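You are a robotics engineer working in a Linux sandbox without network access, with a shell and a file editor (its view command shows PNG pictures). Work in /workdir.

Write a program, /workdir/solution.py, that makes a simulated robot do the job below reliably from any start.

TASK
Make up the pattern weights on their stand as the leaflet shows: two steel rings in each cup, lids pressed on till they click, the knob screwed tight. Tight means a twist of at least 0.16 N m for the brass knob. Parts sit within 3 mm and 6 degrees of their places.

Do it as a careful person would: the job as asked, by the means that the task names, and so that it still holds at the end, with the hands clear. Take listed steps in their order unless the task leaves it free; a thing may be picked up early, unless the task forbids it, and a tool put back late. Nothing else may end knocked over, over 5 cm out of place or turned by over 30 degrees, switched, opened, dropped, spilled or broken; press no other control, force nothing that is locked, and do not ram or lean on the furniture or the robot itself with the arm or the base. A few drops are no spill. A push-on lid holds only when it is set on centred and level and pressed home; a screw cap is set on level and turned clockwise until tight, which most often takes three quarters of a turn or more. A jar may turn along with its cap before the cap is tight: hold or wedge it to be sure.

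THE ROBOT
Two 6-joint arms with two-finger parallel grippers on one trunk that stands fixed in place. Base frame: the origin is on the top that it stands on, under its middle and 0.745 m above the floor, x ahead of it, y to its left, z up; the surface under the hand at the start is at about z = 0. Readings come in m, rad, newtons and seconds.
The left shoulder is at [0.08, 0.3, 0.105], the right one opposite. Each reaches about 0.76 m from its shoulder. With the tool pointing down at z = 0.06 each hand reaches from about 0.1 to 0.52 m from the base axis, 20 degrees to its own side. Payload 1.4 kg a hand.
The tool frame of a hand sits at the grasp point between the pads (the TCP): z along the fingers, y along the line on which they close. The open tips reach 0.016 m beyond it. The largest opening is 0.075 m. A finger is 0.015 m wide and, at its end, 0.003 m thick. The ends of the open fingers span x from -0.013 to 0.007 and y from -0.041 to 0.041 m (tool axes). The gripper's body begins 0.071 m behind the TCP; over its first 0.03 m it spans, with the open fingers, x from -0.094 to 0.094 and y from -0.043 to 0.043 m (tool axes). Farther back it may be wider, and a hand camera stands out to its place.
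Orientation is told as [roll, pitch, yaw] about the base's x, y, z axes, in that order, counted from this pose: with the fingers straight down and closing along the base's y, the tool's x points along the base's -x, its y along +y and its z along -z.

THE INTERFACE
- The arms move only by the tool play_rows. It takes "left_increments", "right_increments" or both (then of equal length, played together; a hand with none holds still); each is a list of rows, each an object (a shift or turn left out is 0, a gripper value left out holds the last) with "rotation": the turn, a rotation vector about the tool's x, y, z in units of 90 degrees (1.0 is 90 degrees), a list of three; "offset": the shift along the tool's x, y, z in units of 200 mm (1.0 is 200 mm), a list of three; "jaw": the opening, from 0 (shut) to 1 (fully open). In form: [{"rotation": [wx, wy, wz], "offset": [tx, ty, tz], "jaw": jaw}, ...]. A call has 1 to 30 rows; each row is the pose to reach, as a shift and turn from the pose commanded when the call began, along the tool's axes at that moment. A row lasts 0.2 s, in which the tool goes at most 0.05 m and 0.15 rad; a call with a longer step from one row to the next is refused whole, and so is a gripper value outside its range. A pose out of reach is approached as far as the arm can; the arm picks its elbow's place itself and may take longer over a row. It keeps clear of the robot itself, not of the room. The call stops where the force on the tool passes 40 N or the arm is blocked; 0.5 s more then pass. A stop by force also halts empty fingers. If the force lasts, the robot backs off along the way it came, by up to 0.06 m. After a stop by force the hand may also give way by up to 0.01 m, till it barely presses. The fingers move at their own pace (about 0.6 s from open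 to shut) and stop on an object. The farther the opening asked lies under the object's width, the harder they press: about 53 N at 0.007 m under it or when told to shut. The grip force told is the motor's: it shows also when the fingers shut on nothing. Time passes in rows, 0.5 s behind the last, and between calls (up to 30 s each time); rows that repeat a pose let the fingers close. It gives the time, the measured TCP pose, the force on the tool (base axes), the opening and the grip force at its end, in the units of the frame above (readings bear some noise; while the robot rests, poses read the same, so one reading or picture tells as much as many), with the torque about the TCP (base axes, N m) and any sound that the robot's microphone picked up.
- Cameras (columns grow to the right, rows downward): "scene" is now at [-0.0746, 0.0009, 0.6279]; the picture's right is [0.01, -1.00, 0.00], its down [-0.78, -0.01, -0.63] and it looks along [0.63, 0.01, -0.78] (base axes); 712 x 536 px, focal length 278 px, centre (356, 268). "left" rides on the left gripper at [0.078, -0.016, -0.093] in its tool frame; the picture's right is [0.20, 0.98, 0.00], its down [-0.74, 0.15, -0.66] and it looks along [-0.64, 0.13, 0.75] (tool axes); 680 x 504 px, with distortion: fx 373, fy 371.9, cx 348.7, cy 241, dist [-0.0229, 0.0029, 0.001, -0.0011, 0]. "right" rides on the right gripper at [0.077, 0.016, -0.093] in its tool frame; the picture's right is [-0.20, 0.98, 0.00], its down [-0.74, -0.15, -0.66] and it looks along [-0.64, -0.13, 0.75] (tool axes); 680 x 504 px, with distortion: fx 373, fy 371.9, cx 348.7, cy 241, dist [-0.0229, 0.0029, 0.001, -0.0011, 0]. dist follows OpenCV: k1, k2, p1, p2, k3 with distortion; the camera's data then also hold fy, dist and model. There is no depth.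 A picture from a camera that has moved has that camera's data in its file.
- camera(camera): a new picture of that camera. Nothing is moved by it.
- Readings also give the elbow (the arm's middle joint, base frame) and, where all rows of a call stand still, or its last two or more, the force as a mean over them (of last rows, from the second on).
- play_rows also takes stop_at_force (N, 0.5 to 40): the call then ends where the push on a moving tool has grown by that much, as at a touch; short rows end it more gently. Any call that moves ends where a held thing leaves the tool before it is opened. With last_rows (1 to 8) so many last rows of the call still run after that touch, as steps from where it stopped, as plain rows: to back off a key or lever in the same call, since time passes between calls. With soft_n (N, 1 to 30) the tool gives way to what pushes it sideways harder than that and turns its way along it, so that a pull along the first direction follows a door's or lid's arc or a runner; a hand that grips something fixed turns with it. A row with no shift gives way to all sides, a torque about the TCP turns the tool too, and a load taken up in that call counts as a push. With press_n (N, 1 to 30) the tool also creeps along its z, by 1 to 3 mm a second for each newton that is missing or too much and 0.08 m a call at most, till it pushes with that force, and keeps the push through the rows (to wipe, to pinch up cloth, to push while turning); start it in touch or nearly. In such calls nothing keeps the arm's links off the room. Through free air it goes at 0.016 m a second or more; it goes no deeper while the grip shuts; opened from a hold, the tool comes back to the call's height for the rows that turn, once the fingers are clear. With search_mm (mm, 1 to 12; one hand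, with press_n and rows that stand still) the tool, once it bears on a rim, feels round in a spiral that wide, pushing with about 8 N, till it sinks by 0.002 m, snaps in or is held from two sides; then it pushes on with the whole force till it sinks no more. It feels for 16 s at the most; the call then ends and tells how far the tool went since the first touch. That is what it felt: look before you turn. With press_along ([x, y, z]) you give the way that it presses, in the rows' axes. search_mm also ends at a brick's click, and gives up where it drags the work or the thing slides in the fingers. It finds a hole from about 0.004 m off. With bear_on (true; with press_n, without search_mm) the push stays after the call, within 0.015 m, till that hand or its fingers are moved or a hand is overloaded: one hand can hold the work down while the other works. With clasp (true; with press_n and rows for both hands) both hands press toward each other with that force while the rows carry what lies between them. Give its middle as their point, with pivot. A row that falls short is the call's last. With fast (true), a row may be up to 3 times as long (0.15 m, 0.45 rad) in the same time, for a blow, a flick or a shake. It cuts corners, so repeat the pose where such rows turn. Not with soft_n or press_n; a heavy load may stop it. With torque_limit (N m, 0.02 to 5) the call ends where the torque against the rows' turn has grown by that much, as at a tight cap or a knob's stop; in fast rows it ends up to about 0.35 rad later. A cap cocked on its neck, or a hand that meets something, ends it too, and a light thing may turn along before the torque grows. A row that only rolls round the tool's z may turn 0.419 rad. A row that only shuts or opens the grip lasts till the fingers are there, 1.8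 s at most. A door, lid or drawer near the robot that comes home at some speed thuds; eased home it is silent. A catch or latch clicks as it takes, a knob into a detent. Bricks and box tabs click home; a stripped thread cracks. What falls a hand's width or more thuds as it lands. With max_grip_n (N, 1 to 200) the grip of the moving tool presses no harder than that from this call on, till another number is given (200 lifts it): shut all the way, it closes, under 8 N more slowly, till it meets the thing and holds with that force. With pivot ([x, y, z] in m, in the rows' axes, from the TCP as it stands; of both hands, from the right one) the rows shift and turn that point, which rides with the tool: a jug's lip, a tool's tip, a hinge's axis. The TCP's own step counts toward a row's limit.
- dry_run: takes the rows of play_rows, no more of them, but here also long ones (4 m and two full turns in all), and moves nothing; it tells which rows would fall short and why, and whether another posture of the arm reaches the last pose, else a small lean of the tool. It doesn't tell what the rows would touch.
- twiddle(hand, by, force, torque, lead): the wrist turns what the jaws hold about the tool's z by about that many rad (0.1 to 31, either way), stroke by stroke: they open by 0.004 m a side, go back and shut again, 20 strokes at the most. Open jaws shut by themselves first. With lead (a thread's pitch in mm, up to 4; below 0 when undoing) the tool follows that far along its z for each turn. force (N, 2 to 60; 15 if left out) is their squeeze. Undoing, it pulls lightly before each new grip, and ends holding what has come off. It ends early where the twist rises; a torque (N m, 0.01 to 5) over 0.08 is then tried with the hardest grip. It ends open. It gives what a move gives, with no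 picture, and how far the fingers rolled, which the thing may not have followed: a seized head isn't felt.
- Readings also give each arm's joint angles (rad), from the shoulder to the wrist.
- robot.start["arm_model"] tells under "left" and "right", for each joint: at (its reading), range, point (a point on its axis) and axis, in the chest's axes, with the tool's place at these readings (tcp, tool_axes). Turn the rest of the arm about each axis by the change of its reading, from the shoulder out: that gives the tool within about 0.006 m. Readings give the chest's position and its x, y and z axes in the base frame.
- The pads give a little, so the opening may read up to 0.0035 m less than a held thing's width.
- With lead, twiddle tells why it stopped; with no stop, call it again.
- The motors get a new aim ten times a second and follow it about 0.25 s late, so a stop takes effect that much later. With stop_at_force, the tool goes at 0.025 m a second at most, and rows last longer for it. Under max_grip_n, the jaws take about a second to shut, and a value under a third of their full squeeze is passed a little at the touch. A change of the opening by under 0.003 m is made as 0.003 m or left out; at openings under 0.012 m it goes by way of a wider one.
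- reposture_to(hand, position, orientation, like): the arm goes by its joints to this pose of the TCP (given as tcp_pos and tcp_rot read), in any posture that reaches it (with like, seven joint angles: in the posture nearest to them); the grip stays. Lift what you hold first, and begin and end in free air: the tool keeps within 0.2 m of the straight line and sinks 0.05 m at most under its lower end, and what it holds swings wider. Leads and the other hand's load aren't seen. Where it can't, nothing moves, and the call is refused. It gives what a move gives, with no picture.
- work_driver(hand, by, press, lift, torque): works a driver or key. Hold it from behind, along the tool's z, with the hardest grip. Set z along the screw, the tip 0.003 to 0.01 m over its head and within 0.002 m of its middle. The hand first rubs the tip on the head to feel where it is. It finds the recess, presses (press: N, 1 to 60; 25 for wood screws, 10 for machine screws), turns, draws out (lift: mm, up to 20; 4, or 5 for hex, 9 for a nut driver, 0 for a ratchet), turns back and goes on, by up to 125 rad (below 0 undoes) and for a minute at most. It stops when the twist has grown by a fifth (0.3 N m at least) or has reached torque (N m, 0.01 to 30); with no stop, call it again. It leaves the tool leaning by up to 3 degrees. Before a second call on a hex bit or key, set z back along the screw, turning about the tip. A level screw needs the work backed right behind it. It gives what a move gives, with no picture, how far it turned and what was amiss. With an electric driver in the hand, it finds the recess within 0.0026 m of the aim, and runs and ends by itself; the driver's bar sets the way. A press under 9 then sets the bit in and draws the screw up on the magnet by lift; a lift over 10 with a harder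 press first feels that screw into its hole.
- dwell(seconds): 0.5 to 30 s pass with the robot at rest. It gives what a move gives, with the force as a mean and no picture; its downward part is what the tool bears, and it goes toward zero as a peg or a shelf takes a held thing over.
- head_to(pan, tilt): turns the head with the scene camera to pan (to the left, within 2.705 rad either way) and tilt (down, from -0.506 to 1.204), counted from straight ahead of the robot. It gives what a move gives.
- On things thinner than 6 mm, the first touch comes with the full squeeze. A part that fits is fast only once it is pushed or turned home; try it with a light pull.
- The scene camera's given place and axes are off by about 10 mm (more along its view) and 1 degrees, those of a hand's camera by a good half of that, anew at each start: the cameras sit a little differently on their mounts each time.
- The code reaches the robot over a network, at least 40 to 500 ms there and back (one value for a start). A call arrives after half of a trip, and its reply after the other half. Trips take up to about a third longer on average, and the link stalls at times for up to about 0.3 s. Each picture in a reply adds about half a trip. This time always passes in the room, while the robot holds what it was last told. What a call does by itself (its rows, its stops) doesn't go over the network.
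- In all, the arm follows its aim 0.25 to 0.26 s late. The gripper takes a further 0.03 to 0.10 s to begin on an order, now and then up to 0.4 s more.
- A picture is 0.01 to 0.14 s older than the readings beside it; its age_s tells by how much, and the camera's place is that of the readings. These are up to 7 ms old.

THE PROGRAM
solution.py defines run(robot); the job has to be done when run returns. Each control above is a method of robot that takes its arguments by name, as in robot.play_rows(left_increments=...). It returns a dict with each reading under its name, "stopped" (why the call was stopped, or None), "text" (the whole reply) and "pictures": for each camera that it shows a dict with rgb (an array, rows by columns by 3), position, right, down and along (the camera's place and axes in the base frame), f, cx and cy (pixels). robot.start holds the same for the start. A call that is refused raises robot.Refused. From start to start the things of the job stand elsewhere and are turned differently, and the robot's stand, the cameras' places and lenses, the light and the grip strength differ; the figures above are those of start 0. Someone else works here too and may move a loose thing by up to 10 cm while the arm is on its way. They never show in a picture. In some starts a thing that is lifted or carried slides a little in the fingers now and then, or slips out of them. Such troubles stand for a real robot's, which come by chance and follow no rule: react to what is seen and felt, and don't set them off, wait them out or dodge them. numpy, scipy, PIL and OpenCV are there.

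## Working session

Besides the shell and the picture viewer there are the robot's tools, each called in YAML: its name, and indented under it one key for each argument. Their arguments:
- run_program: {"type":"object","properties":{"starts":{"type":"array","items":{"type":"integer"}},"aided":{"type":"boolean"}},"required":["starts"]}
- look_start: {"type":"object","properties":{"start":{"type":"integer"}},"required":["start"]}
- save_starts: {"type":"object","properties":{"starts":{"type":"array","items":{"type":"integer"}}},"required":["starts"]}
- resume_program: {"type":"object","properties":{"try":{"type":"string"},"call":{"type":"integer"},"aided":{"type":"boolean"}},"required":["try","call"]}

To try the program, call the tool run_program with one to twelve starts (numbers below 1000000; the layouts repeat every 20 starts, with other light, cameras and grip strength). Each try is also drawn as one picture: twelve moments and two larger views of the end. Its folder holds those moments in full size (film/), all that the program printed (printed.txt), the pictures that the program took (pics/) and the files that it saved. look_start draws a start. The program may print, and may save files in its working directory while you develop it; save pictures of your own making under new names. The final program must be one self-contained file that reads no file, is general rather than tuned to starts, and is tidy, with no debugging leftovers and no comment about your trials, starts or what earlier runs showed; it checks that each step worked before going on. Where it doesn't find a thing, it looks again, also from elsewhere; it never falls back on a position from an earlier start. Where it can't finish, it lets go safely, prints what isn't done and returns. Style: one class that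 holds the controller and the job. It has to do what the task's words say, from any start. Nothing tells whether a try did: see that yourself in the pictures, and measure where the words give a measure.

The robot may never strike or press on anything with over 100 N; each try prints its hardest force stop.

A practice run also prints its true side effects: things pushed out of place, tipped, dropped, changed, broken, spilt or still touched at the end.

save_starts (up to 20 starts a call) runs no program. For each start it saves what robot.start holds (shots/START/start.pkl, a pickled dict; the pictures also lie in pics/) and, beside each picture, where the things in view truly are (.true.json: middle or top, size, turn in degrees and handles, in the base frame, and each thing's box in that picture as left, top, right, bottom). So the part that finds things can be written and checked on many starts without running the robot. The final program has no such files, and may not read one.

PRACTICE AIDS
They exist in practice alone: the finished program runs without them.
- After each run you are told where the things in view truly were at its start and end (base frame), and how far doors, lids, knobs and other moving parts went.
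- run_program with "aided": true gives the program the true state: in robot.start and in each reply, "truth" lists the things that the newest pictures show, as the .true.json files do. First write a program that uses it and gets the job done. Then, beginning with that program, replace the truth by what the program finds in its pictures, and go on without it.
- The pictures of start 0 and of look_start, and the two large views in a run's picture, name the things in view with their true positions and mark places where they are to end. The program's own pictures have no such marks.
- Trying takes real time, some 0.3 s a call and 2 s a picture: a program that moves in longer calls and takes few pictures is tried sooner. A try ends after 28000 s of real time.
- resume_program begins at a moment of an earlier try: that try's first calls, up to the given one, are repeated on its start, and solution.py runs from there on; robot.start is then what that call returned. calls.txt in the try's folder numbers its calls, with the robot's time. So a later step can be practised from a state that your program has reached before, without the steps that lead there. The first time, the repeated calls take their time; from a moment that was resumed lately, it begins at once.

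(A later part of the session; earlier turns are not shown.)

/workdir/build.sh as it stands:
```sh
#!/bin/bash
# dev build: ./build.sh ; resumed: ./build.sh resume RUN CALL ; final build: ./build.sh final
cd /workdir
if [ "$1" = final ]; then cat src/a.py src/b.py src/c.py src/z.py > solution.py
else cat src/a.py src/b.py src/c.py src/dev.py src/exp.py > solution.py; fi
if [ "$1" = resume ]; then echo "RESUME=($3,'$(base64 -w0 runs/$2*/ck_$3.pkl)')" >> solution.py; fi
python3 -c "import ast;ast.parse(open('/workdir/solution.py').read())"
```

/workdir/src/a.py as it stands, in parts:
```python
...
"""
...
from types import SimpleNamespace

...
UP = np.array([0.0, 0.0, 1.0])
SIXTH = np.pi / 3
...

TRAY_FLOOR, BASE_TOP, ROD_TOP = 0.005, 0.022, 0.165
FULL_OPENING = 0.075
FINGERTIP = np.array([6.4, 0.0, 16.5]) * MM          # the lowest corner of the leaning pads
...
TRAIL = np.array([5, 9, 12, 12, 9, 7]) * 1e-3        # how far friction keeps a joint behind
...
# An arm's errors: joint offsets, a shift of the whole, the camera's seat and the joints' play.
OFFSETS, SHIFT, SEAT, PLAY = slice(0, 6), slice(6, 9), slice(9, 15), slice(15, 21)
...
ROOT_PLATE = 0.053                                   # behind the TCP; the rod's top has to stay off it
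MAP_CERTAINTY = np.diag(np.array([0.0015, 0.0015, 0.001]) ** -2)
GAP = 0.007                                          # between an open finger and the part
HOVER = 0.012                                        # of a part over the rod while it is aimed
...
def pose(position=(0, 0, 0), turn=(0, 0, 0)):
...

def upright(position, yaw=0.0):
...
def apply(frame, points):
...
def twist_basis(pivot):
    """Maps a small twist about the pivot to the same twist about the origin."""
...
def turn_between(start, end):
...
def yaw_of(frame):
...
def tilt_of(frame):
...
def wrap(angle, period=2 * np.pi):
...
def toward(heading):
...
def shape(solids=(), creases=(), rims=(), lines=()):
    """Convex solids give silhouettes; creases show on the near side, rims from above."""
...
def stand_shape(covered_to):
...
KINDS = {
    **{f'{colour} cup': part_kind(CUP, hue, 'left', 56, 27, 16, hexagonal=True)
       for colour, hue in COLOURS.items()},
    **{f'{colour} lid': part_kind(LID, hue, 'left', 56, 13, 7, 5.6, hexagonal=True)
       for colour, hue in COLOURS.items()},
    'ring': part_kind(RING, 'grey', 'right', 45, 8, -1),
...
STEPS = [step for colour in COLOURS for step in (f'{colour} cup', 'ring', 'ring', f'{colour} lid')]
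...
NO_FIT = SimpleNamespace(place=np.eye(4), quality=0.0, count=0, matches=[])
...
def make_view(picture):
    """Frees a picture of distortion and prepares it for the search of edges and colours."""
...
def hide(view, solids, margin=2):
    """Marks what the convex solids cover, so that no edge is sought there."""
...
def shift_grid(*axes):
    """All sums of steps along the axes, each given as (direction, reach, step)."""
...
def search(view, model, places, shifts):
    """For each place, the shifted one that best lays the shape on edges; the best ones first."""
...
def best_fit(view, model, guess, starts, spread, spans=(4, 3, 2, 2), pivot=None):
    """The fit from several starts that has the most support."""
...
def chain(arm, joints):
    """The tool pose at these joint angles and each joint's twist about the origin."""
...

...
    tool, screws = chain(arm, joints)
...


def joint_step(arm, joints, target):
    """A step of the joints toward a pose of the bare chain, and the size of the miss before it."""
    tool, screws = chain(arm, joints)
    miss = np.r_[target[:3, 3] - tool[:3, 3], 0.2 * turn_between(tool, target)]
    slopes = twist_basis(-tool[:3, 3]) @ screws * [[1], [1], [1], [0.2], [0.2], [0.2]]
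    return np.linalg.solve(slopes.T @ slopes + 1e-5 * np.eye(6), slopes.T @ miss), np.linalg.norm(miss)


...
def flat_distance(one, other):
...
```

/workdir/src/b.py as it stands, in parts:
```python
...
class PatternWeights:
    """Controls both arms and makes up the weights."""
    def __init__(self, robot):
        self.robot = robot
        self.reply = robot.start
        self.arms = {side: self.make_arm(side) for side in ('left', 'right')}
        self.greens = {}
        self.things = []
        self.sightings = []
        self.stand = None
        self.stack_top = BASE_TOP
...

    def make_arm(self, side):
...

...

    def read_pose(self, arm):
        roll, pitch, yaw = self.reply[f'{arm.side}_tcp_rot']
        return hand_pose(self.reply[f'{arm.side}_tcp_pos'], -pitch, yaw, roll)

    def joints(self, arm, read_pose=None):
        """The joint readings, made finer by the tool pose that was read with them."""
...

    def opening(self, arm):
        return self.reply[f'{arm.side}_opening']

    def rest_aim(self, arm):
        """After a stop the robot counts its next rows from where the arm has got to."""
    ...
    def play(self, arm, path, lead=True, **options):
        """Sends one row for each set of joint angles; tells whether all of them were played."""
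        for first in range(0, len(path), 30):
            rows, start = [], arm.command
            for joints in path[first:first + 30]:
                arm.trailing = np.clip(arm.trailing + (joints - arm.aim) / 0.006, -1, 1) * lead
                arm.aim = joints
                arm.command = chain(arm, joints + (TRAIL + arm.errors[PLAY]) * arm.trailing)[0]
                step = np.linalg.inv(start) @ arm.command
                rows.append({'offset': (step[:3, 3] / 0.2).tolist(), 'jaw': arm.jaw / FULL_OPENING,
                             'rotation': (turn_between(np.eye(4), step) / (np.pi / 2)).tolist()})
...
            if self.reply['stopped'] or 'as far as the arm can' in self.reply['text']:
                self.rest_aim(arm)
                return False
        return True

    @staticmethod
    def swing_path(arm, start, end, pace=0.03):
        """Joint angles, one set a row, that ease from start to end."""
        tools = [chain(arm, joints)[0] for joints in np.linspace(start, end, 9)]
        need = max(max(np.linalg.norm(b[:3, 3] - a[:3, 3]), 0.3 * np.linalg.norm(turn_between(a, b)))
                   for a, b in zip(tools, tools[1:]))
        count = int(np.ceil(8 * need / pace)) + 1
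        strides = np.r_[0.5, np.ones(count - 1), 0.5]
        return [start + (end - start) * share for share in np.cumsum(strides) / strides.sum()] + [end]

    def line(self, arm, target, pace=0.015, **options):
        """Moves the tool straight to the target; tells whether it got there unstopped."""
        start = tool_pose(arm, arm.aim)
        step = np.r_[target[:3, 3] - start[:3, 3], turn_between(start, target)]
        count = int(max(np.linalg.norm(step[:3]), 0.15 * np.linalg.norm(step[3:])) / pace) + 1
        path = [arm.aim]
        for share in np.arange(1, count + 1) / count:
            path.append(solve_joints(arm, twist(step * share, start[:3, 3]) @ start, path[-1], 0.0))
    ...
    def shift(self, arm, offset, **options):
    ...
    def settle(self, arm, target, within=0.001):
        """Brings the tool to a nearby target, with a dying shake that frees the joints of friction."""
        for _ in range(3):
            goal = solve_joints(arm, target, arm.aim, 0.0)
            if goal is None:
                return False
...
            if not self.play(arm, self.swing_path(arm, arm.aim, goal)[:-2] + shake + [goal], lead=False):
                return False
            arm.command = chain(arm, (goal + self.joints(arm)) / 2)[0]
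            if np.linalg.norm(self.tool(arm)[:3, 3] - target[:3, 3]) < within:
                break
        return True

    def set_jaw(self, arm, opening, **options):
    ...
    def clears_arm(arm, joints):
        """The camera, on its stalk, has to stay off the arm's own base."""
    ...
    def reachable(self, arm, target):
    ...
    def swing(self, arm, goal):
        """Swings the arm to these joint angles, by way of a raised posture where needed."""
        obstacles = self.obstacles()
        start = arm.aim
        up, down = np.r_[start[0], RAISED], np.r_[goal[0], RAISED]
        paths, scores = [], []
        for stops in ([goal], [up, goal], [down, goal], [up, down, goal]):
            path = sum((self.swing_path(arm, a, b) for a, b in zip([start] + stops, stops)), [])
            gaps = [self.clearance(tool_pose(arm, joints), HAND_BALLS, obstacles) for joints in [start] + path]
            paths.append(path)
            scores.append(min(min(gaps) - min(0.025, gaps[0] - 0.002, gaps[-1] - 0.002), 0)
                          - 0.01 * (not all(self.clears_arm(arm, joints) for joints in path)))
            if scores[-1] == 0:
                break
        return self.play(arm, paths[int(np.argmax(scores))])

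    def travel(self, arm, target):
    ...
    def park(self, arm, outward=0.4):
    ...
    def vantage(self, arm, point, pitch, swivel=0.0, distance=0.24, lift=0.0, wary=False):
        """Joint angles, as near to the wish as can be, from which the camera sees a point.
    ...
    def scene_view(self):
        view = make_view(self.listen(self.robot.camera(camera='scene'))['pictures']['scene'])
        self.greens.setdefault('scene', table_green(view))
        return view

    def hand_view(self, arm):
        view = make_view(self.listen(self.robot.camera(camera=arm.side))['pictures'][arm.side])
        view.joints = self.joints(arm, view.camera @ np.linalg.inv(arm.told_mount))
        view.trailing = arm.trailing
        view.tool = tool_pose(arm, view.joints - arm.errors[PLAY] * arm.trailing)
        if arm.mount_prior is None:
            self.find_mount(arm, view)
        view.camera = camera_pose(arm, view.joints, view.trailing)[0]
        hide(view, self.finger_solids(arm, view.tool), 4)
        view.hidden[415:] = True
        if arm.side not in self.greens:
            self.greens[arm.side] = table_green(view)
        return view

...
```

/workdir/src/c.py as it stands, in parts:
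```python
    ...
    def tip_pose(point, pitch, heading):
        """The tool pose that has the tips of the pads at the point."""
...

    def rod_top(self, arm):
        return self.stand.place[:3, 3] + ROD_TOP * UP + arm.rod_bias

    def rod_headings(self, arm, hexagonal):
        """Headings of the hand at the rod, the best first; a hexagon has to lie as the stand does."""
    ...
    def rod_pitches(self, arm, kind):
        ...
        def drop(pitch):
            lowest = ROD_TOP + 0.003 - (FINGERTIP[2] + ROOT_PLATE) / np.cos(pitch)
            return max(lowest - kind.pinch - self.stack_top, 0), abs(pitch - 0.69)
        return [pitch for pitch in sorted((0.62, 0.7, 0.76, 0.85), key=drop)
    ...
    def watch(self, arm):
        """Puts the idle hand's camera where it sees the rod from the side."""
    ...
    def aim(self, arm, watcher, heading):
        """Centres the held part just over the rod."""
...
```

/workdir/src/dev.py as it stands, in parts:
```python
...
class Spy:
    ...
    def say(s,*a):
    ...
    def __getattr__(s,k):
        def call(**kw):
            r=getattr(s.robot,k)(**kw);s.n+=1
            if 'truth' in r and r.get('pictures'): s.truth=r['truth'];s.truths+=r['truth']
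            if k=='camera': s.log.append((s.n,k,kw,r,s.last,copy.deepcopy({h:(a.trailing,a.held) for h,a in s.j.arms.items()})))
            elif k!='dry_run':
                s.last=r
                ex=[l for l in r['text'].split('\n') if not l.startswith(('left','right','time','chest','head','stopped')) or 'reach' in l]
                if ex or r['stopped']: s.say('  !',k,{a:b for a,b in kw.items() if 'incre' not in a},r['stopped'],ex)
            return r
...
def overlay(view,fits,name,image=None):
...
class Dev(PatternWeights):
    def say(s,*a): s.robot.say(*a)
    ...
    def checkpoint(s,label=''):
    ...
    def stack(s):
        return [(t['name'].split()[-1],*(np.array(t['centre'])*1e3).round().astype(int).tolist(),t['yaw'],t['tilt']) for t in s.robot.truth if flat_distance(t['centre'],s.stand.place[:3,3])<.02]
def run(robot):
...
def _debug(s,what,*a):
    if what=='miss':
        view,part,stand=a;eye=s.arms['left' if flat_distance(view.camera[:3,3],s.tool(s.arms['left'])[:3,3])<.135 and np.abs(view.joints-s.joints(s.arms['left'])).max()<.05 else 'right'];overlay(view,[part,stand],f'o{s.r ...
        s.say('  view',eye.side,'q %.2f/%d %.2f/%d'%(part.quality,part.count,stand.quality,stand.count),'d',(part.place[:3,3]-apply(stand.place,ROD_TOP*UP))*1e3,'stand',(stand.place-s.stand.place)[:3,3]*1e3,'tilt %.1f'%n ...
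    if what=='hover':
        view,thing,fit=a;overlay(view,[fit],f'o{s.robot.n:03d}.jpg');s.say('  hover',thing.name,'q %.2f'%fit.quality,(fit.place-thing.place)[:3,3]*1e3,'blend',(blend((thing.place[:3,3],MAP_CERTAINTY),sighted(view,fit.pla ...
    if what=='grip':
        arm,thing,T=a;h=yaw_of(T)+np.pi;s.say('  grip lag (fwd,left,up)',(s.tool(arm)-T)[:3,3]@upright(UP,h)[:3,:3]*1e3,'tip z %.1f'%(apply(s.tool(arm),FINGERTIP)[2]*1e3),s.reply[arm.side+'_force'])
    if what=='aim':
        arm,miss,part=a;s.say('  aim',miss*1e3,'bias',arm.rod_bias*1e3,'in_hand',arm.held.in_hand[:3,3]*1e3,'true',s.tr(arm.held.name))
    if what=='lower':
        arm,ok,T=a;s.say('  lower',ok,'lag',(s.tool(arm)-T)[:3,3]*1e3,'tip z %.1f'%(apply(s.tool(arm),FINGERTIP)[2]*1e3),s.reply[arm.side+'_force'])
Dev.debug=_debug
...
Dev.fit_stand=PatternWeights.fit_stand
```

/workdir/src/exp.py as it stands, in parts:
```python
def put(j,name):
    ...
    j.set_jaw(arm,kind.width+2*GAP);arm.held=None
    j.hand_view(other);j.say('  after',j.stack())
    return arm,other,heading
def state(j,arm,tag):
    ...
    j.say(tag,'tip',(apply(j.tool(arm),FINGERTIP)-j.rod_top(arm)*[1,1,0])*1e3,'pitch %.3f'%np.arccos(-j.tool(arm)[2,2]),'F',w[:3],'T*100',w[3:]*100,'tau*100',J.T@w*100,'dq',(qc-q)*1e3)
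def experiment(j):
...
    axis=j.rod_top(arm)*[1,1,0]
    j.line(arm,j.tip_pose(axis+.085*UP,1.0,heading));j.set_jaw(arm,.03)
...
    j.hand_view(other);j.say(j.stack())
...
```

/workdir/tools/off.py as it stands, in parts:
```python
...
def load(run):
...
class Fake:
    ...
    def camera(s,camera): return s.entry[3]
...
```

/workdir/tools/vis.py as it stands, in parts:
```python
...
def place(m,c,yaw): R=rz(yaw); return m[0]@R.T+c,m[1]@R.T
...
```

```bash
cd /workdir
python3 - <<'E'
import json,glob
t=json.load(open(glob.glob('/workdir/shots/17/pics/*scene.true.json')[0]))
seen=set()
for x in (t if isinstance(t,list) else t['things']):
    if x['name'] not in seen: seen.add(x['name']);print({k:v for k,v in x.items() if k!='box'})
p='/workdir/src/a.py';s=open(p).read()
s=s.replace("# An arm's errors","STIFFNESS = np.array([80, 80, 80, 10, 10, 10])       # of the joints, in N m per radian\n# An arm's errors")
s=s.replace("from types import","from itertools import product\nfrom types import")
s=s.replace('''def joint_step(''','''def tip_slopes(arm, joints):
    """How the fingertips shift with each joint."""
    tool, screws = chain(arm, joints)
    return (twist_basis(-apply(tool, FINGERTIP)) @ screws)[:3]


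def joint_step(''')
open(p,'w').write(s)
p='/workdir/src/b.py';s=open(p).read()
s=s.replace('''            shake = [goal + TRAIL * size * (-1) ** (row // 2)
                     for row, size in enumerate(np.linspace(2.0, 0.5, 18))]
''','''            sway = tip_slopes(arm, goal) * [[1], [1], [2]]
            stroke = min(TRAIL * list(product((1, -1), repeat=6)), key=lambda way: np.linalg.norm(sway @ way))
            shake = [goal + stroke * size * (-1) ** (row // 2) for row, size in enumerate(np.linspace(2.0, 0.5, 18))]
''')
s=s.replace('''            self.reply = self.robot.play_rows(**{f'{arm.side}_increments': rows}, **options)
''','''            self.reply = self.listen(self.robot.play_rows(**{f'{arm.side}_increments': rows}, **options))
''')
s=s.replace('''    def read_pose(self, arm):''','''    def listen(self, reply):
        self.heard += ' '.join(line for line in reply['text'].splitlines() if line.startswith('heard'))
        return reply

    def read_pose(self, arm):''')
s=s.replace("        self.stack_top = BASE_TOP\n","        self.stack_top = BASE_TOP\n        self.heard = ''\n")
s=s.replace("make_view(self.robot.camera(camera='scene')['pictures']","make_view(self.listen(self.robot.camera(camera='scene'))['pictures']").replace("make_view(self.robot.camera(camera=arm.side)['pictures']","make_view(self.listen(self.robot.camera(camera=arm.side))['pictures']")
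open(p,'w').write(s)
p='/workdir/src/dev.py';s=open(p).read()
s=s.replace("Dev.fit_stand=","""Dev.heard=''
def _settle(s,arm,T,*a):
    n=s.robot.n;r=PatternWeights.settle(s,arm,T,*a);s.say('  settle',s.robot.n-n,(s.tool(arm)-T)[:3,3]*1e3);return r
Dev.settle=_settle
Dev.fit_stand=""")
open(p,'w').write(s)
p='/workdir/src/exp.py';s=open(p).read()
s=s[:s.index("def experiment")]+'''def experiment(j):
    arm,other=j.arms['left'],j.arms['right'];heading=j.rod_headings(arm,True)[0]
    axis=j.rod_top(arm)*[1,1,0]
    j.line(arm,j.tip_pose(axis+.085*UP,1.0,heading));j.set_jaw(arm,.03)
    j.settle(arm,j.tip_pose(axis+.075*UP,1.0,heading))
    j.line(arm,j.tip_pose(axis+.057*UP,1.0,heading),.005);state(j,arm,'touch')
    q0=j.joints(arm);unit=-tip_slopes(arm,q0)[2]/STIFFNESS;last=0
    for F in(4,6,8,10,12,15,18,22,26):
        ok=j.play(arm,[q0+unit*f for f in np.linspace(last,F,4)[1:]]+[q0+unit*F]*2);last=F;state(j,arm,F)
        if not ok: break
    j.hand_view(other);j.say(j.stack())
    j.play(arm,[q0+unit*f for f in np.linspace(last,0,10)]);state(j,arm,0)
    j.line(arm,j.tip_pose(axis+.075*UP,1.0,heading));state(j,arm,'up');j.hand_view(other);j.say(j.stack())
'''
open(p,'w').write(s)
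E
./build.sh resume 017 155
```

```text
{'name': 'weight stand', 'centre': [0.338, 0.038, 0.083], 'size': [0.19, 0.13, 0.165], 'yaw': -100.0, 'tilt': 0, 'foot_top_z': [0.0, 0.165]}
{'name': 'weight cup', 'centre': [0.267, 0.246, 0.018], 'size': [0.056, 0.065, 0.027], 'yaw': -81.0, 'tilt': 0, 'foot_top_z': [0.005, 0.032]}
{'name': 'steel ring', 'centre': [0.271, -0.152, 0.009], 'size': [0.045, 0.045, 0.008], 'yaw': -97.0, 'tilt': 0, 'foot_top_z': [0.005, 0.013]}
{'name': 'ring pincushion', 'centre': [0.34, -0.375, 0.018], 'size': [0.056, 0.056, 0.025], 'yaw': -97.0, 'tilt': 0, 'foot_top_z': [0.005, 0.03]}
{'name': 'weight lid', 'centre': [0.35, 0.353, 0.012], 'size': [0.056, 0.065, 0.014], 'yaw': -81.0, 'tilt': 0, 'foot_top_z': [0.005, 0.019]}
{'name': 'brass knob', 'centre': [0.246, -0.364, 0.015], 'size': [0.028, 0.027, 0.02], 'yaw': -97.0, 'tilt': 0, 'foot_top_z': [0.005, 0.025]}
{'name': 'cup tray', 'centre': [0.301, 0.345, 0.007], 'size': [0.3, 0.22, 0.013], 'yaw': -81.0, 'tilt': 0, 'foot_top_z': [0.0, 0.013]}
{'name': 'ring tray', 'centre': [0.308, -0.263, 0.007], 'size': [0.3, 0.22, 0.013], 'yaw': -97.0, 'tilt': 0, 'foot_top_z': [0.0, 0.013]}
```

resume_program:
  try: "017_start17"
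  call: 155
  aided: true

```text
start 17: the program ran to its end; ended at 499 s after 12 calls; force stops 0; side effects: weights lid white is still touched; picture: runs/018_start17/film.png
truly, at the start (base frame, m): weight stand middle [0.338, 0.038, 0.083], turned -100.0 degrees; weight cup middle [0.267, 0.246, 0.018], turned -81.0 degrees; steel ring middle [0.271, -0.152, 0.009], turned -97.0 degrees; steel ring middle [0.366, -0.164, 0.009], turned -97.0 degrees; steel ring middle [0.263, -0.224, 0.009], turned -97.0 degrees; steel ring middle [0.357, -0.235, 0.009], turned -97.0 degrees; weight cup middle [0.252, 0.337, 0.018], turned -81.0 degrees; steel ring middle [0.254, -0.295, 0.009], turned -97.0 degrees; steel ring middle [0.348, -0.307, 0.009], turned -97.0 degrees; ring pincushion middle [0.34, -0.375, 0.018], turned -97.0 degrees; weight lid middle [0.35, 0.353, 0.012], turned -81.0 degrees; weight lid middle [0.366, 0.262, 0.012], turned -81.0 degrees; weight lid middle [0.335, 0.444, 0.012], turned -81.0 degrees; brass knob middle [0.246, -0.364, 0.015], turned -97.0 degrees; cup tray middle [0.301, 0.345, 0.007], turned -81.0 degrees; ring tray middle [0.308, -0.263, 0.007], turned -97.0 degrees
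truly, at the end (base frame, m): weight stand middle [0.259, 0.035, 0.083], turned -78.0 degrees; weight cup middle [0.259, 0.035, 0.037], turned 163.0 degrees; steel ring middle [0.272, -0.152, 0.009], turned -97.0 degrees; steel ring middle [0.366, -0.164, 0.009], turned -97.0 degrees; weight cup middle [0.237, 0.427, 0.018], turned -81.0 degrees; steel ring middle [0.259, 0.035, 0.04], turned -30.0 degrees; steel ring middle [0.357, -0.235, 0.009], turned -97.0 degrees; weight cup middle [0.252, 0.337, 0.018], turned -81.0 degrees; steel ring middle [0.348, -0.307, 0.009], turned -97.0 degrees; ring pincushion middle [0.34, -0.375, 0.018], turned -97.0 degrees; weight lid middle [0.259, 0.035, 0.053], turned -137.0 degrees; weight lid middle [0.366, 0.262, 0.012], turned -81.0 degrees; weight lid middle [0.335, 0.444, 0.012], turned -81.0 degrees; brass knob middle [0.246, -0.364, 0.015], turned -97.0 degrees; pattern weight set leaflet middle [0.566, 0.048, 0.133], turned -86.0 degrees; ring tray middle [0.309, -0.263, 0.007], turned -97.0 degrees
^^^^^^^^^^^^^^^^^^^^^^^^^^^^^^^^^
  File "solution.py", line 601, in play
    self.reply = self.listen(self.robot.play_rows(**{f'{arm.side}_increments': rows}, **options))
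                             ~~~~~~~~~~~~~~~~~~~~^^^^^^^^^^^^^^^^^^^^^^^^^^^^^^^^^^^^^^^^^^^^^^^
  File "solution.py", line 1134, in call
    r=getattr(s.robot,k)(**kw);s.n+=1
           ~~~~~~~~~~~~^^
Refused: row 1 steps farther than a row can; nothing moved
```

```bash
cd /workdir && cat runs/018_start17/log.txt | cut -c1-330
```

```text
[158]   settle 1 [ 0.4  0.4 -0.4]
[159] touch tip [ 2.3 -2.  60.6] pitch 1.015 F [-1.7 -0.4  0.6] T*100 [1. 3. 1.] tau*100 [ 51.8 -14.6  -7.9   0.  -26.2   8.8] dq [ 2.7  9.4 15.4 -0.7  0.4  3.3]
[160] 4 tip [ 1.9 -1.8 59.6] pitch 1.013 F [ 0.3 -0.2  6.6] T*100 [-4.  2.  2.] tau*100 [  -6.3 -203.6 -285.2 -130.5    6.7    5.6] dq [ 0.8 25.2 30.4 92.1 -2.1 -5. ]
[161] 6 tip [ 1.2 -1.9 59.1] pitch 1.010 F [-1.2 -0.8  8.1] T*100 [-6.  3.  2.] tau*100 [  44.7 -249.5 -340.7 -154.7  -19.1   14.4] dq [ -1.   32.1  41.7 129.3  -6.7  -8.5]
[162] 8 tip [ 0.3 -2.2 58.3] pitch 1.008 F [ 0.2 -0.5 10. ] T*100 [-8.  0.  2.] tau*100 [   1.9 -311.5 -435.2 -200.7    4.6    8.5] dq [ -2.9  38.5  52.  168.1  -7.6 -10.6]
[163] 10 tip [-0.1 -0.8 56.3] pitch 1.000 F [ 0.3 -0.5 11.6] T*100 [-14.   2.  -2.] tau*100 [   3.2 -362.8 -505.4 -234.1    0.8   11.1] dq [  0.5  45.6  60.  204.3  -4.9 -10. ]
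[164] 12 tip [-1.4 -0.4 53. ] pitch 0.990 F [ 0.1  0.5 12.2] T*100 [-13.  -1.   0.] tau*100 [ -11.8 -378.1 -502.1 -228.7   11.9    7.3] dq [ -2.8  45.5  68.8 243.4  -7.4 -10.3]
[165]   ! play_rows {} None ["left hand out of reach, approached as far as the arm can: row 2 (row 2: the arm would meet the robot's body; short by 0.005 m and 0.017 rad)"]
[165] 15 tip [-1.6  0.5 51.9] pitch 0.985 F [-0.4 -0.6 13.7] T*100 [-17.   0.   3.] tau*100 [  18.5 -427.5 -584.  -269.3   -3.8   16.7] dq [0. 0. 0. 0. 0. 0.]
[166] [('stand', 259, 35, 83, -78.0, 0), ('cup', 259, 35, 37, 163.0, 0), ('ring', 259, 35, 40, -30.0, 0), ('lid', 259, 35, 53, -137.0, 0)]
[166] Traceback (most recent call last):
  File "solution.py", line 1181, in run
    try: experiment(j)
         ~~~~~~~~~~^^^
  File "solution.py", line 1237, in experiment
    j.play(arm,[q0+unit*f for f in np.linspace(last,0,10)]);state(j,arm,0)
    ~~~~~~^^^^^^^^^^^^^^^^^^^^^^^^^^^^^^^^^^^^^^^^^^^^^^^^^
  File "solution.py", line 601, in play
    self.reply = self.listen(self.robot.play_rows(**{f'{arm.side}_increments': rows}, **options))
                             ~~~~~~~~~~~~~~~~~~~~^^^^^^^^^^^^^^^^^^^^^^^^^^^^^^^^^^^^^^^^^^^^^^^
  File "solution.py", line 1134, in call
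    r=getattr(s.robot,k)(**kw);s.n+=1
           ~~~~~~~~~~~~^^
Refused: row 1 steps farther than a row can; nothing moved

[166] end 497.5 22.76512861251831
```

```bash
cd /workdir && ls runs/018_start17/pics; python3 - <<'E'
import cv2,numpy as np,glob
ims=[cv2.imread(f)[::-1,::-1] for f in [sorted(glob.glob('/workdir/runs/018_start17/pics/*right.png'))[-1],sorted(glob.glob('/workdir/runs/017_start17/pics/*right.png'))[-7]]]
cv2.imwrite('/workdir/my/t.png',np.hstack([cv2.resize(im[354:504,240:400],None,fx=4,fy=4,interpolation=cv2.INTER_CUBIC) for im in ims]))
E
```

```text
196_right.json
196_right.png
208_right.json
208_right.png
```

View /workdir/my/t.png

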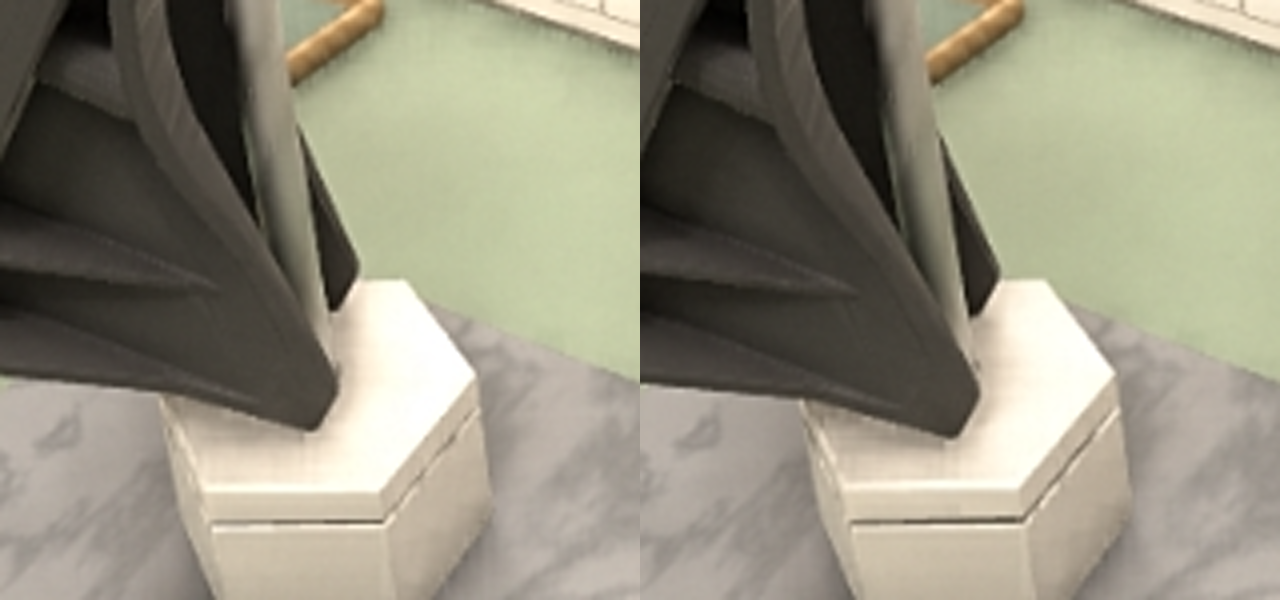

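```bash
cd /workdir && python3 - <<'E'
p='/workdir/src/exp.py';s=open(p).read()
s=s[:s.index("def experiment")]+'''def experiment(j):
    other,arm=j.arms['left'],j.arms['right'];j.stack_top=.06
    h=j.rod_headings(other,True)[0];j.shift(other,-.06*toward(h)+.03*UP);j.watch(other)
    heading=j.rod_headings(arm,False)[0]
    axis=j.rod_top(arm)*[1,1,0];arm.jaw=.03
    j.travel(arm,j.tip_pose(axis+.11*UP-.08*toward(heading),.92,heading))
    j.line(arm,j.tip_pose(axis+.075*UP,.92,heading))
    j.settle(arm,j.tip_pose(axis+.072*UP,.92,heading))
    j.line(arm,j.tip_pose(axis+.057*UP,.92,heading),.005);state(j,arm,'touch');j.checkpoint()
    q0=j.joints(arm);unit=-tip_slopes(arm,q0)[2]/STIFFNESS;last=0
    for F in(6,10,13,16,19,22,25,28):
        ok=j.play(arm,[q0+unit*f for f in np.linspace(last,F,4)[1:]]+[q0+unit*F]*2);last=F;state(j,arm,F)
        if not ok or j.heard: break
    j.hand_view(other);j.say(j.stack())
    if ok: j.play(arm,[q0+unit*f for f in np.linspace(last,0,12)]);state(j,arm,0)
    j.line(arm,j.tip_pose(axis+.075*UP,.92,heading));state(j,arm,'up');j.hand_view(other);j.say(j.stack())
    j.shift(arm,-.07*toward(heading)+.03*UP);j.park(arm);j.checkpoint()
'''
open(p,'w').write(s)
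E
./build.sh resume 017 155
```

```text
(no output)
```

resume_program:
  try: "017_start17"
  call: 155
  aided: true

```text
start 17: the program ran to its end; ended at 524 s after 18 calls; force stops 0; side effects: none; picture: runs/019_start17/film.png
truly, at the start (base frame, m): weight stand middle [0.338, 0.038, 0.083], turned -100.0 degrees; weight cup middle [0.267, 0.246, 0.018], turned -81.0 degrees; steel ring middle [0.271, -0.152, 0.009], turned -97.0 degrees; steel ring middle [0.366, -0.164, 0.009], turned -97.0 degrees; steel ring middle [0.263, -0.224, 0.009], turned -97.0 degrees; steel ring middle [0.357, -0.235, 0.009], turned -97.0 degrees; weight cup middle [0.252, 0.337, 0.018], turned -81.0 degrees; steel ring middle [0.254, -0.295, 0.009], turned -97.0 degrees; steel ring middle [0.348, -0.307, 0.009], turned -97.0 degrees; ring pincushion middle [0.34, -0.375, 0.018], turned -97.0 degrees; weight lid middle [0.35, 0.353, 0.012], turned -81.0 degrees; weight lid middle [0.366, 0.262, 0.012], turned -81.0 degrees; weight lid middle [0.335, 0.444, 0.012], turned -81.0 degrees; brass knob middle [0.246, -0.364, 0.015], turned -97.0 degrees; cup tray middle [0.301, 0.345, 0.007], turned -81.0 degrees; ring tray middle [0.308, -0.263, 0.007], turned -97.0 degrees
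truly, at the end (base frame, m): weight stand middle [0.259, 0.035, 0.083], turned -78.0 degrees; weight cup middle [0.259, 0.035, 0.037], turned 163.0 degrees; steel ring middle [0.272, -0.152, 0.009], turned -97.0 degrees; steel ring middle [0.366, -0.164, 0.009], turned -97.0 degrees; weight cup middle [0.237, 0.427, 0.018], turned -81.0 degrees; steel ring middle [0.357, -0.235, 0.009], turned -97.0 degrees; weight cup middle [0.252, 0.337, 0.018], turned -81.0 degrees; steel ring middle [0.348, -0.307, 0.009], turned -97.0 degrees; ring pincushion middle [0.34, -0.375, 0.018], turned -97.0 degrees; weight lid middle [0.259, 0.035, 0.052], turned -137.0 degrees; weight lid middle [0.366, 0.262, 0.012], turned -81.0 degrees; weight lid middle [0.335, 0.444, 0.012], turned -81.0 degrees; brass knob middle [0.246, -0.364, 0.015], turned -97.0 degrees; ring tray middle [0.309, -0.263, 0.007], turned -97.0 degrees; cup tray middle [0.301, 0.345, 0.007], turned -81.0 degrees; pattern weight set leaflet middle [0.566, 0.048, 0.133], turned -86.0 degrees
```

```bash
cd /workdir && cat runs/019_start17/log.txt | cut -c1-230
```

```text
[162]   settle 3 [-0.6  1.1  0.4]
[163] touch tip [-0.1  1.6 60.2] pitch 0.927 F [-0.4 -0.1  1.7] T*100 [-3.  5.  4.] tau*100 [ 15.8 -56.7 -57.7 -21.6  -9.8   1.9] dq [ -1.7  12.9  17.3 -13.8   0.3  -1. ]
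[163] checkpoint  502.6
[164] 6 tip [-2.7  1.6 58. ] pitch 0.925 F [-0.1  0.2  6.7] T*100 [10.  4.  1.] tau*100 [   7.9 -250.  -285.4 -130.8   -7.2    8.5] dq [ -1.8  37.6  36.7 131.9  -0.1 -10.4]
[165] 10 tip [-5.1  0.7 55.5] pitch 0.914 F [-1.3 -0.1  9.3] T*100 [12.  3.  0.] tau*100 [  42.4 -343.9 -370.4 -165.3  -21.9   13.6] dq [ -4.3  55.   56.2 201.5   0.9 -16.9]
[166] 13 tip [-5.6 -0.4 54.8] pitch 0.909 F [-0.6 -0.9 13. ] T*100 [16.  7.  3.] tau*100 [   7.8 -477.1 -511.1 -225.8  -11.5   13. ] dq [ -0.2  70.3  71.  254.6   7.4 -17.7]
[167] 16 tip [-8.4 -2.8 49.5] pitch 0.888 F [ 0.1  1.  15.8] T*100 [16.  2.  1.] tau*100 [  14.6 -579.1 -675.9 -306.4  -11.8   12.2] dq [ -3.   77.8  84.7 300.1   8.5 -18.1]
[168]   ! play_rows {} stopped in row 5 (right hand): the arm was blocked (hand on something outside); the commanded pose is now the measured one ['heard: snap', 'stops so far: 1']
[168] 19 tip [ 0.6  5.5 59.6] pitch 0.936 F [-0.1  0.5  0.1] T*100 [ 3. -6.  2.] tau*100 [ 14.3  -9.4 -20.2 -13.7  -5.   -2.8] dq [0. 0. 0. 0. 0. 0.]
[169] [('stand', 259, 35, 83, -78.0, 0), ('cup', 259, 35, 37, 163.0, 0), ('lid', 259, 35, 52, -137.0, 0)]
[170]   ! play_rows {} None ['stops so far: 1']
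[170] up tip [-10.  -11.8  59.8] pitch 0.851 F [ 0.2 -0.6 -1.6] T*100 [ 0. -3.  3.] tau*100 [-13.7  55.   75.3  33.6   6.5  -6.2] dq [ -2.2  -9.2 -27.6 -40.7  20.6  -7.6]
[171] [('stand', 259, 35, 83, -78.0, 0), ('cup', 259, 35, 37, 163.0, 0), ('lid', 259, 35, 52, -137.0, 0)]
[172]   ! play_rows {} None ['stops so far: 1']
[173]   ! play_rows {} None ['stops so far: 1']
[173] checkpoint  523.5
[173] end 523.5 34.8444128036499
```

```bash
cd /workdir && python3 - <<'E'
p='/workdir/src/exp.py';s=open(p).read()
s=s[:s.index("def experiment")]+'''def experiment(j):
    other,arm=j.arms['left'],j.arms['right']
    heading=j.rod_headings(arm,False)[0];axis=j.rod_top(arm)*[1,1,0]
    def again(pitch,h):
        j.shift(arm,.03*UP);j.rest_aim(arm);j.line(arm,j.tip_pose(axis+.08*UP,pitch,h));j.rest_aim(arm);j.settle(arm,j.tip_pose(axis+.072*UP,pitch,h));j.line(arm,j.tip_pose(axis+.057*UP,pitch,h),.005)
    def err(): 
        T=chain(arm,j.joints(arm))[0];return 'err %.3f m %.3f rad'%(np.linalg.norm((T-arm.command)[:3,3]),np.linalg.norm(turn_between(T,arm.command)))
    for pitch,h,mode in((.92,heading,'pulse'),(.92,heading,'slow'),(.92,heading-.7,'slow')):
        q0=j.joints(arm);unit=-tip_slopes(arm,q0)[2]/STIFFNESS;j.say(mode,pitch,h-heading,unit*1e3)
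        if mode=='pulse':
            for F in(17,19,21,24):
                ok=j.play(arm,[q0+unit*f for f in np.r_[np.linspace(0,F,9)[1:],F,np.linspace(F,0,9)[1:],0]]);state(j,arm,F)
                if not ok: break
            again(.92,heading)
        else:
            last=0
            for F in(8,14,16,17,18,19,20,21,22,24):
                ok=j.play(arm,[q0+unit*f for f in np.linspace(last,F,5)[1:]]+[q0+unit*F]*3);last=F;state(j,arm,F);j.say(err())
                if not ok: break
            if ok: j.play(arm,[q0+unit*f for f in np.linspace(last,0,12)])
            again(.92,heading-.7)
'''
open(p,'w').write(s)
E
./build.sh resume 019 163
```

```text
(no output)
```

resume_program:
  try: "019_start17"
  call: 163
  aided: true

```text
start 17: the program ran to its end; ended at 517 s after 4 calls; force stops 0; side effects: none; picture: runs/020_start17/film.png
truly, at the start (base frame, m): weight stand middle [0.338, 0.038, 0.083], turned -100.0 degrees; weight cup middle [0.267, 0.246, 0.018], turned -81.0 degrees; steel ring middle [0.271, -0.152, 0.009], turned -97.0 degrees; steel ring middle [0.366, -0.164, 0.009], turned -97.0 degrees; steel ring middle [0.263, -0.224, 0.009], turned -97.0 degrees; steel ring middle [0.357, -0.235, 0.009], turned -97.0 degrees; weight cup middle [0.252, 0.337, 0.018], turned -81.0 degrees; steel ring middle [0.254, -0.295, 0.009], turned -97.0 degrees; steel ring middle [0.348, -0.307, 0.009], turned -97.0 degrees; ring pincushion middle [0.34, -0.375, 0.018], turned -97.0 degrees; weight lid middle [0.35, 0.353, 0.012], turned -81.0 degrees; weight lid middle [0.366, 0.262, 0.012], turned -81.0 degrees; weight lid middle [0.335, 0.444, 0.012], turned -81.0 degrees; brass knob middle [0.246, -0.364, 0.015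], turned -97.0 degrees; cup tray middle [0.301, 0.345, 0.007], turned -81.0 degrees; ring tray middle [0.308, -0.263, 0.007], turned -97.0 degrees
truly, at the end (base frame, m): weight stand middle [0.259, 0.035, 0.083], turned -78.0 degrees; weight cup middle [0.259, 0.035, 0.037], turned 163.0 degrees; steel ring middle [0.272, -0.152, 0.009], turned -97.0 degrees; steel ring middle [0.366, -0.164, 0.009], turned -97.0 degrees; weight cup middle [0.237, 0.427, 0.018], turned -81.0 degrees; steel ring middle [0.357, -0.235, 0.009], turned -97.0 degrees; weight cup middle [0.252, 0.337, 0.018], turned -81.0 degrees; steel ring middle [0.348, -0.307, 0.009], turned -97.0 degrees; ring pincushion middle [0.34, -0.375, 0.018], turned -97.0 degrees; weight lid middle [0.259, 0.035, 0.053], turned -137.0 degrees; weight lid middle [0.366, 0.262, 0.012], turned -81.0 degrees; weight lid middle [0.335, 0.444, 0.012], turned -81.0 degrees; brass knob middle [0.246, -0.364, 0.015], turned -97.0 degrees; cup tray middle [0.301, 0.345, 0.007], turned -81.0 degrees; ring tray middle [0.309, -0.263, 0.007], turned -97.0 degrees; pattern weight set leaflet middle [0.566, 0.048, 0.133], turned -86.0 degrees
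ce(F,0,9)[1:],0]]);state(j,arm,F)
  File "solution.py", line 601, in play
    self.reply = self.listen(self.robot.play_rows(**{f'{arm.side}_increments': rows}, **options))
                             ~~~~~~~~~~~~~~~~~~~~^^^^^^^^^^^^^^^^^^^^^^^^^^^^^^^^^^^^^^^^^^^^^^^
  File "solution.py", line 1134, in call
    r=getattr(s.robot,k)(**kw);s.n+=1
           ~~~~~~~~~~~~^^
Refused: row 1 steps farther than a row can; nothing moved
```

```bash
cd /workdir && grep -v "None \['stops so far: .'\]" runs/020_start17/log.txt | sed 's/T\*100.*dq/dq/' | cut -c1-200
```

```text
[163] pulse 0.92 0.0 [-0.   4.7  5.3 19.3 -0.2 -0.1]
[164]   ! play_rows {} None ['heard: snap']
[164] 17 tip [ 1.3  3.4 63. ] pitch 0.936 F [ 0.1 -0.9 -0.3] dq [  2.3  -8.   -5.2 -11.   -2.7   2.4]
[165] 19 tip [ 2.8  1.8 62.8] pitch 0.934 F [-0.6 -0.8 -1. ] dq [  8.6  -5.9  -6.2 -13.9  -0.9   0.8]
[166] 21 tip [ 0.7  3.  63.5] pitch 0.937 F [0.8 0.2 0.3] dq [  1.3  -3.9  -6.9 -12.6  -0.9   7.1]
[166] Traceback (most recent call last):
  File "solution.py", line 1181, in run
    try: experiment(j)
         ~~~~~~~~~~^^^
  File "solution.py", line 1237, in experiment
    ok=j.play(arm,[q0+unit*f for f in np.r_[np.linspace(0,F,9)[1:],F,np.linspace(F,0,9)[1:],0]]);state(j,arm,F)
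  File "solution.py", line 601, in play
    self.reply = self.listen(self.robot.play_rows(**{f'{arm.side}_increments': rows}, **options))
                             ~~~~~~~~~~~~~~~~~~~~^^^^^^^^^^^^^^^^^^^^^^^^^^^^^^^^^^^^^^^^^^^^^^^
  File "solution.py", line 1134, in call
    r=getattr(s.robot,k)(**kw);s.n+=1
           ~~~~~~~~~~~~^^
Refused: row 1 steps farther than a row can; nothing moved

[166] end 516.4 13.73556923866272
```

```bash
cd /workdir
python3 - <<'E'
p='/workdir/src/a.py';s=open(p).read()
s=s.replace("TRAY_FLOOR, BASE_TOP, ROD_TOP = 0.005, 0.022, 0.165","TRAY_FLOOR, BASE_TOP, ROD_TOP = 0.005, 0.0235, 0.165")
s=s.replace("56, 13, 7, 5.6, hexagonal","56, 14, 7, 5, hexagonal")
open(p,'w').write(s)
p='/workdir/src/b.py';s=open(p).read()
s=s.replace("        return self.play(arm, paths[int(np.argmax(scores))])\n","""        if not self.play(arm, paths[int(np.argmax(scores))]):
            return False
        if np.linalg.norm(tip_slopes(arm, goal) @ (self.joints(arm) - goal)) > 0.003:
            arm.command = chain(arm, self.joints(arm) + (TRAIL + arm.errors[PLAY]) * arm.trailing)[0]
            return self.play(arm, self.swing_path(arm, goal, goal))
        return True
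""")
s=s.replace("    def opening(self, arm):","""    def other(self, arm):
        return self.arms['left' if arm.side == 'right' else 'right']

    def opening(self, arm):""")
open(p,'w').write(s)
p='/workdir/src/c.py';s=open(p).read()
s=s.replace('''            lowest = ROD_TOP + 0.003 - (FINGERTIP[2] + ROOT_PLATE) / np.cos(pitch)
            return max(lowest - kind.pinch - self.stack_top, 0), abs(pitch - 0.69)''','''            return max(self.lowest_tip(pitch) - kind.pinch - self.stack_top, 0), abs(pitch - 0.69)''')
s=s.replace('''    def rod_top(self, arm):''','''    @staticmethod
    def lowest_tip(pitch):
        """How low the fingertips get on the rod before its top meets the gripper."""
        return ROD_TOP + 0.003 - (FINGERTIP[2] + ROOT_PLATE) / np.cos(pitch)

    def on_rod(self, arm, height):
        """The point of the rod's axis at this height, as this arm has to aim for it."""
        return self.stand.place[:3, 3] + height * UP + arm.rod_bias

    def rod_top(self, arm):''')
s=s.replace("return self.stand.place[:3, 3] + ROD_TOP * UP + arm.rod_bias","return self.on_rod(arm, ROD_TOP)")
s+='''
    def leave_rod(self, arm, heading):
        """Takes the open hand up from the stack and back off the rod."""
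        self.shift(arm, 0.025 * UP)
        self.shift(arm, 0.02 * UP - 0.07 * toward(heading))

    def inspect(self, arm, kind, height):
        """Fits the topmost part of the stack, whose underside should be at this height."""
        goal = self.vantage(arm, self.on_rod(arm, height + 0.01), 0.45, 0.0, 0.24, 0.05)
        arm.jaw = FULL_OPENING
        if goal is None or not self.swing(arm, goal):
            return NO_FIT
        view = self.hand_view(arm)
        rod = stand_shape(height + kind.height).solids[1:]
        hide(view, [apply(pose(arm.rod_bias) @ self.stand.place, solid) for solid in rod], 3)
        model = shape(rims=kind.shape.creases + kind.shape.rims) if kind is KINDS['ring'] else kind.shape
        yaws = yaw_of(self.stand.place) + (np.arange(8) * SIXTH / 8 if kind.hexagonal else np.zeros(1))
        starts = search(view, model, [upright(self.on_rod(arm, height), yaw) for yaw in yaws],
                        shift_grid((UP, 0.012, 0.001), (view.camera[:3, 0], 0.003, 0.001)))
        fit = best_fit(view, model, None, starts[:3], [0.0007, 0.0007, 0.003, 0.02, 0.02, 0.1])
        self.debug('inspect', arm, view, fit, height)
        return fit

    # ------------------------------------------------------------ pressing a lid on

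    @staticmethod
    def pushing(arm, joints, force):
        """The joints' aims that make the fingertips, where they rest, push straight down with this force."""
        return joints - force * tip_slopes(arm, joints)[2] / STIFFNESS

    def plan_press(self):
        """The arm, pitch and heading that can push hardest on the topmost lid."""
        plans = []
        for arm, pitch in product(self.arms.values(), (0.6, 0.75, 0.92)):
            for heading in self.rod_headings(arm, False):
                joints = self.reachable(arm, self.tip_pose(self.on_rod(arm, self.stack_top), pitch, heading))
                entry = self.on_rod(arm, self.stack_top + 0.03) - 0.07 * toward(heading)
                if (joints is None or self.lowest_tip(pitch) > self.stack_top - 0.004
                        or self.reachable(arm, self.tip_pose(entry, pitch, heading)) is None):
                    continue
                aims = [self.pushing(arm, joints, force) for force in PUSHES]
                possible = sum(self.clears_arm(arm, aim) and aim[3] < arm.limits[3, 1] - 0.03 for aim in aims)
                plans.append((possible, -pitch, -len(plans), arm, heading))
        possible, pitch, _, arm, heading = max(plans)
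        return arm, -pitch, heading, PUSHES[:max(possible, 1)]

    def press_lid(self):
        """Pushes on the lid, with a fingertip each side of the rod, ever harder until it clicks."""
        arm, pitch, heading, forces = self.plan_press()
        self.debug('press', arm, pitch, heading, forces)
        self.watch(self.other(arm))
        above = self.tip_pose(self.on_rod(arm, self.stack_top + 0.012), pitch, heading)
        arm.jaw = 0.03
        if self.travel(arm, pose(0.018 * UP - 0.07 * toward(heading)) @ above) and self.line(arm, above):
            self.settle(arm, above)
            self.shift(arm, -0.015 * UP, pace=0.005)
            touch = self.joints(arm)
            for force in forces:
                ramp = np.linspace(0, force, int(force / 2) + 1)
                pulse = [self.pushing(arm, touch, push) for push in np.r_[ramp[1:], ramp[::-1]]]
                if self.clicked() or not self.play(arm, pulse):
                    break
        self.leave_rod(arm, heading)
        return self.clicked()

    def clicked(self):
        return 'snap' in self.heard or 'click' in self.heard
'''
open(p,'w').write(s)
p='/workdir/src/a.py';s=open(p).read()
s=s.replace("GAP = 0.007 ","PUSHES = (19, 22, 25, 28)                            # on a lid, in newtons\nGAP = 0.007 ",1)
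open(p,'w').write(s)
p='/workdir/src/dev.py';s=open(p).read()
s=s.replace("    if what=='aim':","""    if what=='inspect':
        arm,view,fit,h=a;overlay(view,[fit],f'o{s.robot.n:03d}i.jpg');s.say('  inspect q %.2f/%d'%(fit.quality,fit.count),(fit.place[:3,3]-s.on_rod(arm,h))*1e3,'yaw %.1f tilt %.1f'%(np.degrees(wrap(yaw_of(fit.place)-yaw_of(s.stand.place),SIXTH)),np.degrees(tilt_of(fit.place))),s.stack()[:1],s.stack()[-3:])
    if what=='press': s.say('  press',a[0].side,*a[1:])
    if what=='aim':""")
s=s.replace("s.robot.truth if flat_distance(t['centre'],s.stand.place[:3,3])<.02]","sorted(s.robot.truth,key=lambda t:t['centre'][2]*('stand' not in t['name'])) if flat_distance(t['centre'],s.stand.place[:3,3])<.02]")
s=s.replace("if not l.startswith(('left','right','time','chest','head','stopped'))","if not l.startswith(('left','right','time','chest','head','stopped','stops so'))")
open(p,'w').write(s)
p='/workdir/src/exp.py';s=open(p).read()
s=s.replace("    j.hand_view(other);j.say('  after',j.stack())\n","")
s=s[:s.index("def experiment")]+'''def experiment(j):
    j.stack_top=.0505;rings=0
    for name in STEPS[3:]:
        kind=KINDS[name];j.heard=''
        arm,other,heading=put(j,name)
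        if name=='knob': j.checkpoint('knob aimed');return
        j.leave_rod(arm,heading)
        if name=='ring': j.inspect(arm,kind,j.stack_top-.0225+.008*(rings%2));rings+=1
        else:
            j.inspect(arm,kind,j.stack_top-kind.sinks);j.stack_top+=kind.height-kind.sinks
        if 'lid' in name: assert j.press_lid()
        j.checkpoint(name)
'''
open(p,'w').write(s)
E
./build.sh resume 016 135
```

```text
(no output)
```

resume_program:
  try: "016_start17"
  call: 135
  aided: true

```text
start 17: the program ran to its end; ended at 1006 s after 196 calls; force stops 0; side effects: weights ring3 is still touched; picture: runs/021_start17/film.png
truly, at the start (base frame, m): weight stand middle [0.338, 0.038, 0.083], turned -100.0 degrees; weight cup middle [0.267, 0.246, 0.018], turned -81.0 degrees; steel ring middle [0.271, -0.152, 0.009], turned -97.0 degrees; steel ring middle [0.366, -0.164, 0.009], turned -97.0 degrees; steel ring middle [0.263, -0.224, 0.009], turned -97.0 degrees; steel ring middle [0.357, -0.235, 0.009], turned -97.0 degrees; weight cup middle [0.252, 0.337, 0.018], turned -81.0 degrees; steel ring middle [0.254, -0.295, 0.009], turned -97.0 degrees; steel ring middle [0.348, -0.307, 0.009], turned -97.0 degrees; ring pincushion middle [0.34, -0.375, 0.018], turned -97.0 degrees; weight lid middle [0.35, 0.353, 0.012], turned -81.0 degrees; weight lid middle [0.366, 0.262, 0.012], turned -81.0 degrees; weight lid middle [0.335, 0.444, 0.012], turned -81.0 degrees; brass knob middle [0.246, -0.364, 0.015], turned -97.0 degrees; cup tray middle [0.301, 0.345, 0.007], turned -81.0 degrees; ring tray middle [0.308, -0.263, 0.007], turned -97.0 degrees
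truly, at the end (base frame, m): weight stand middle [0.259, 0.035, 0.083], turned -78.0 degrees; weight cup middle [0.259, 0.035, 0.037], turned 163.0 degrees; steel ring middle [0.366, -0.164, 0.009], turned -97.0 degrees; weight cup middle [0.259, 0.035, 0.072], turned 163.0 degrees; steel ring middle [0.257, 0.034, 0.18], turned -47.0 degrees; weight cup middle [0.258, 0.034, 0.108], turned 162.0 degrees; ring pincushion middle [0.34, -0.375, 0.018], turned -97.0 degrees; weight lid middle [0.259, 0.035, 0.052], turned -137.0 degrees; weight lid middle [0.26, 0.035, 0.088], turned -137.0 degrees; weight lid middle [0.335, 0.444, 0.012], turned -81.0 degrees; brass knob middle [0.246, -0.364, 0.015], turned -97.0 degrees; cup tray middle [0.301, 0.345, 0.007], turned -81.0 degrees; pattern weight set leaflet middle [0.566, 0.048, 0.133], turned -86.0 degrees; ring tray middle [0.309, -0.263, 0.007], turned -97.0 degrees
Traceback (most recent call last):
  File "solution.py", line 1265, in run
    try: experiment(j)
         ~~~~~~~~~~^^^
  File "solution.py", line 1316, in experiment
    arm,other,heading=put(j,name)
                      ~~~^^^^^^^^
  File "solution.py", line 1301, in put
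    assert j.aim(arm,other,heading)
           ~~~~~^^^^^^^^^^^^^^^^^^^
AssertionError
```

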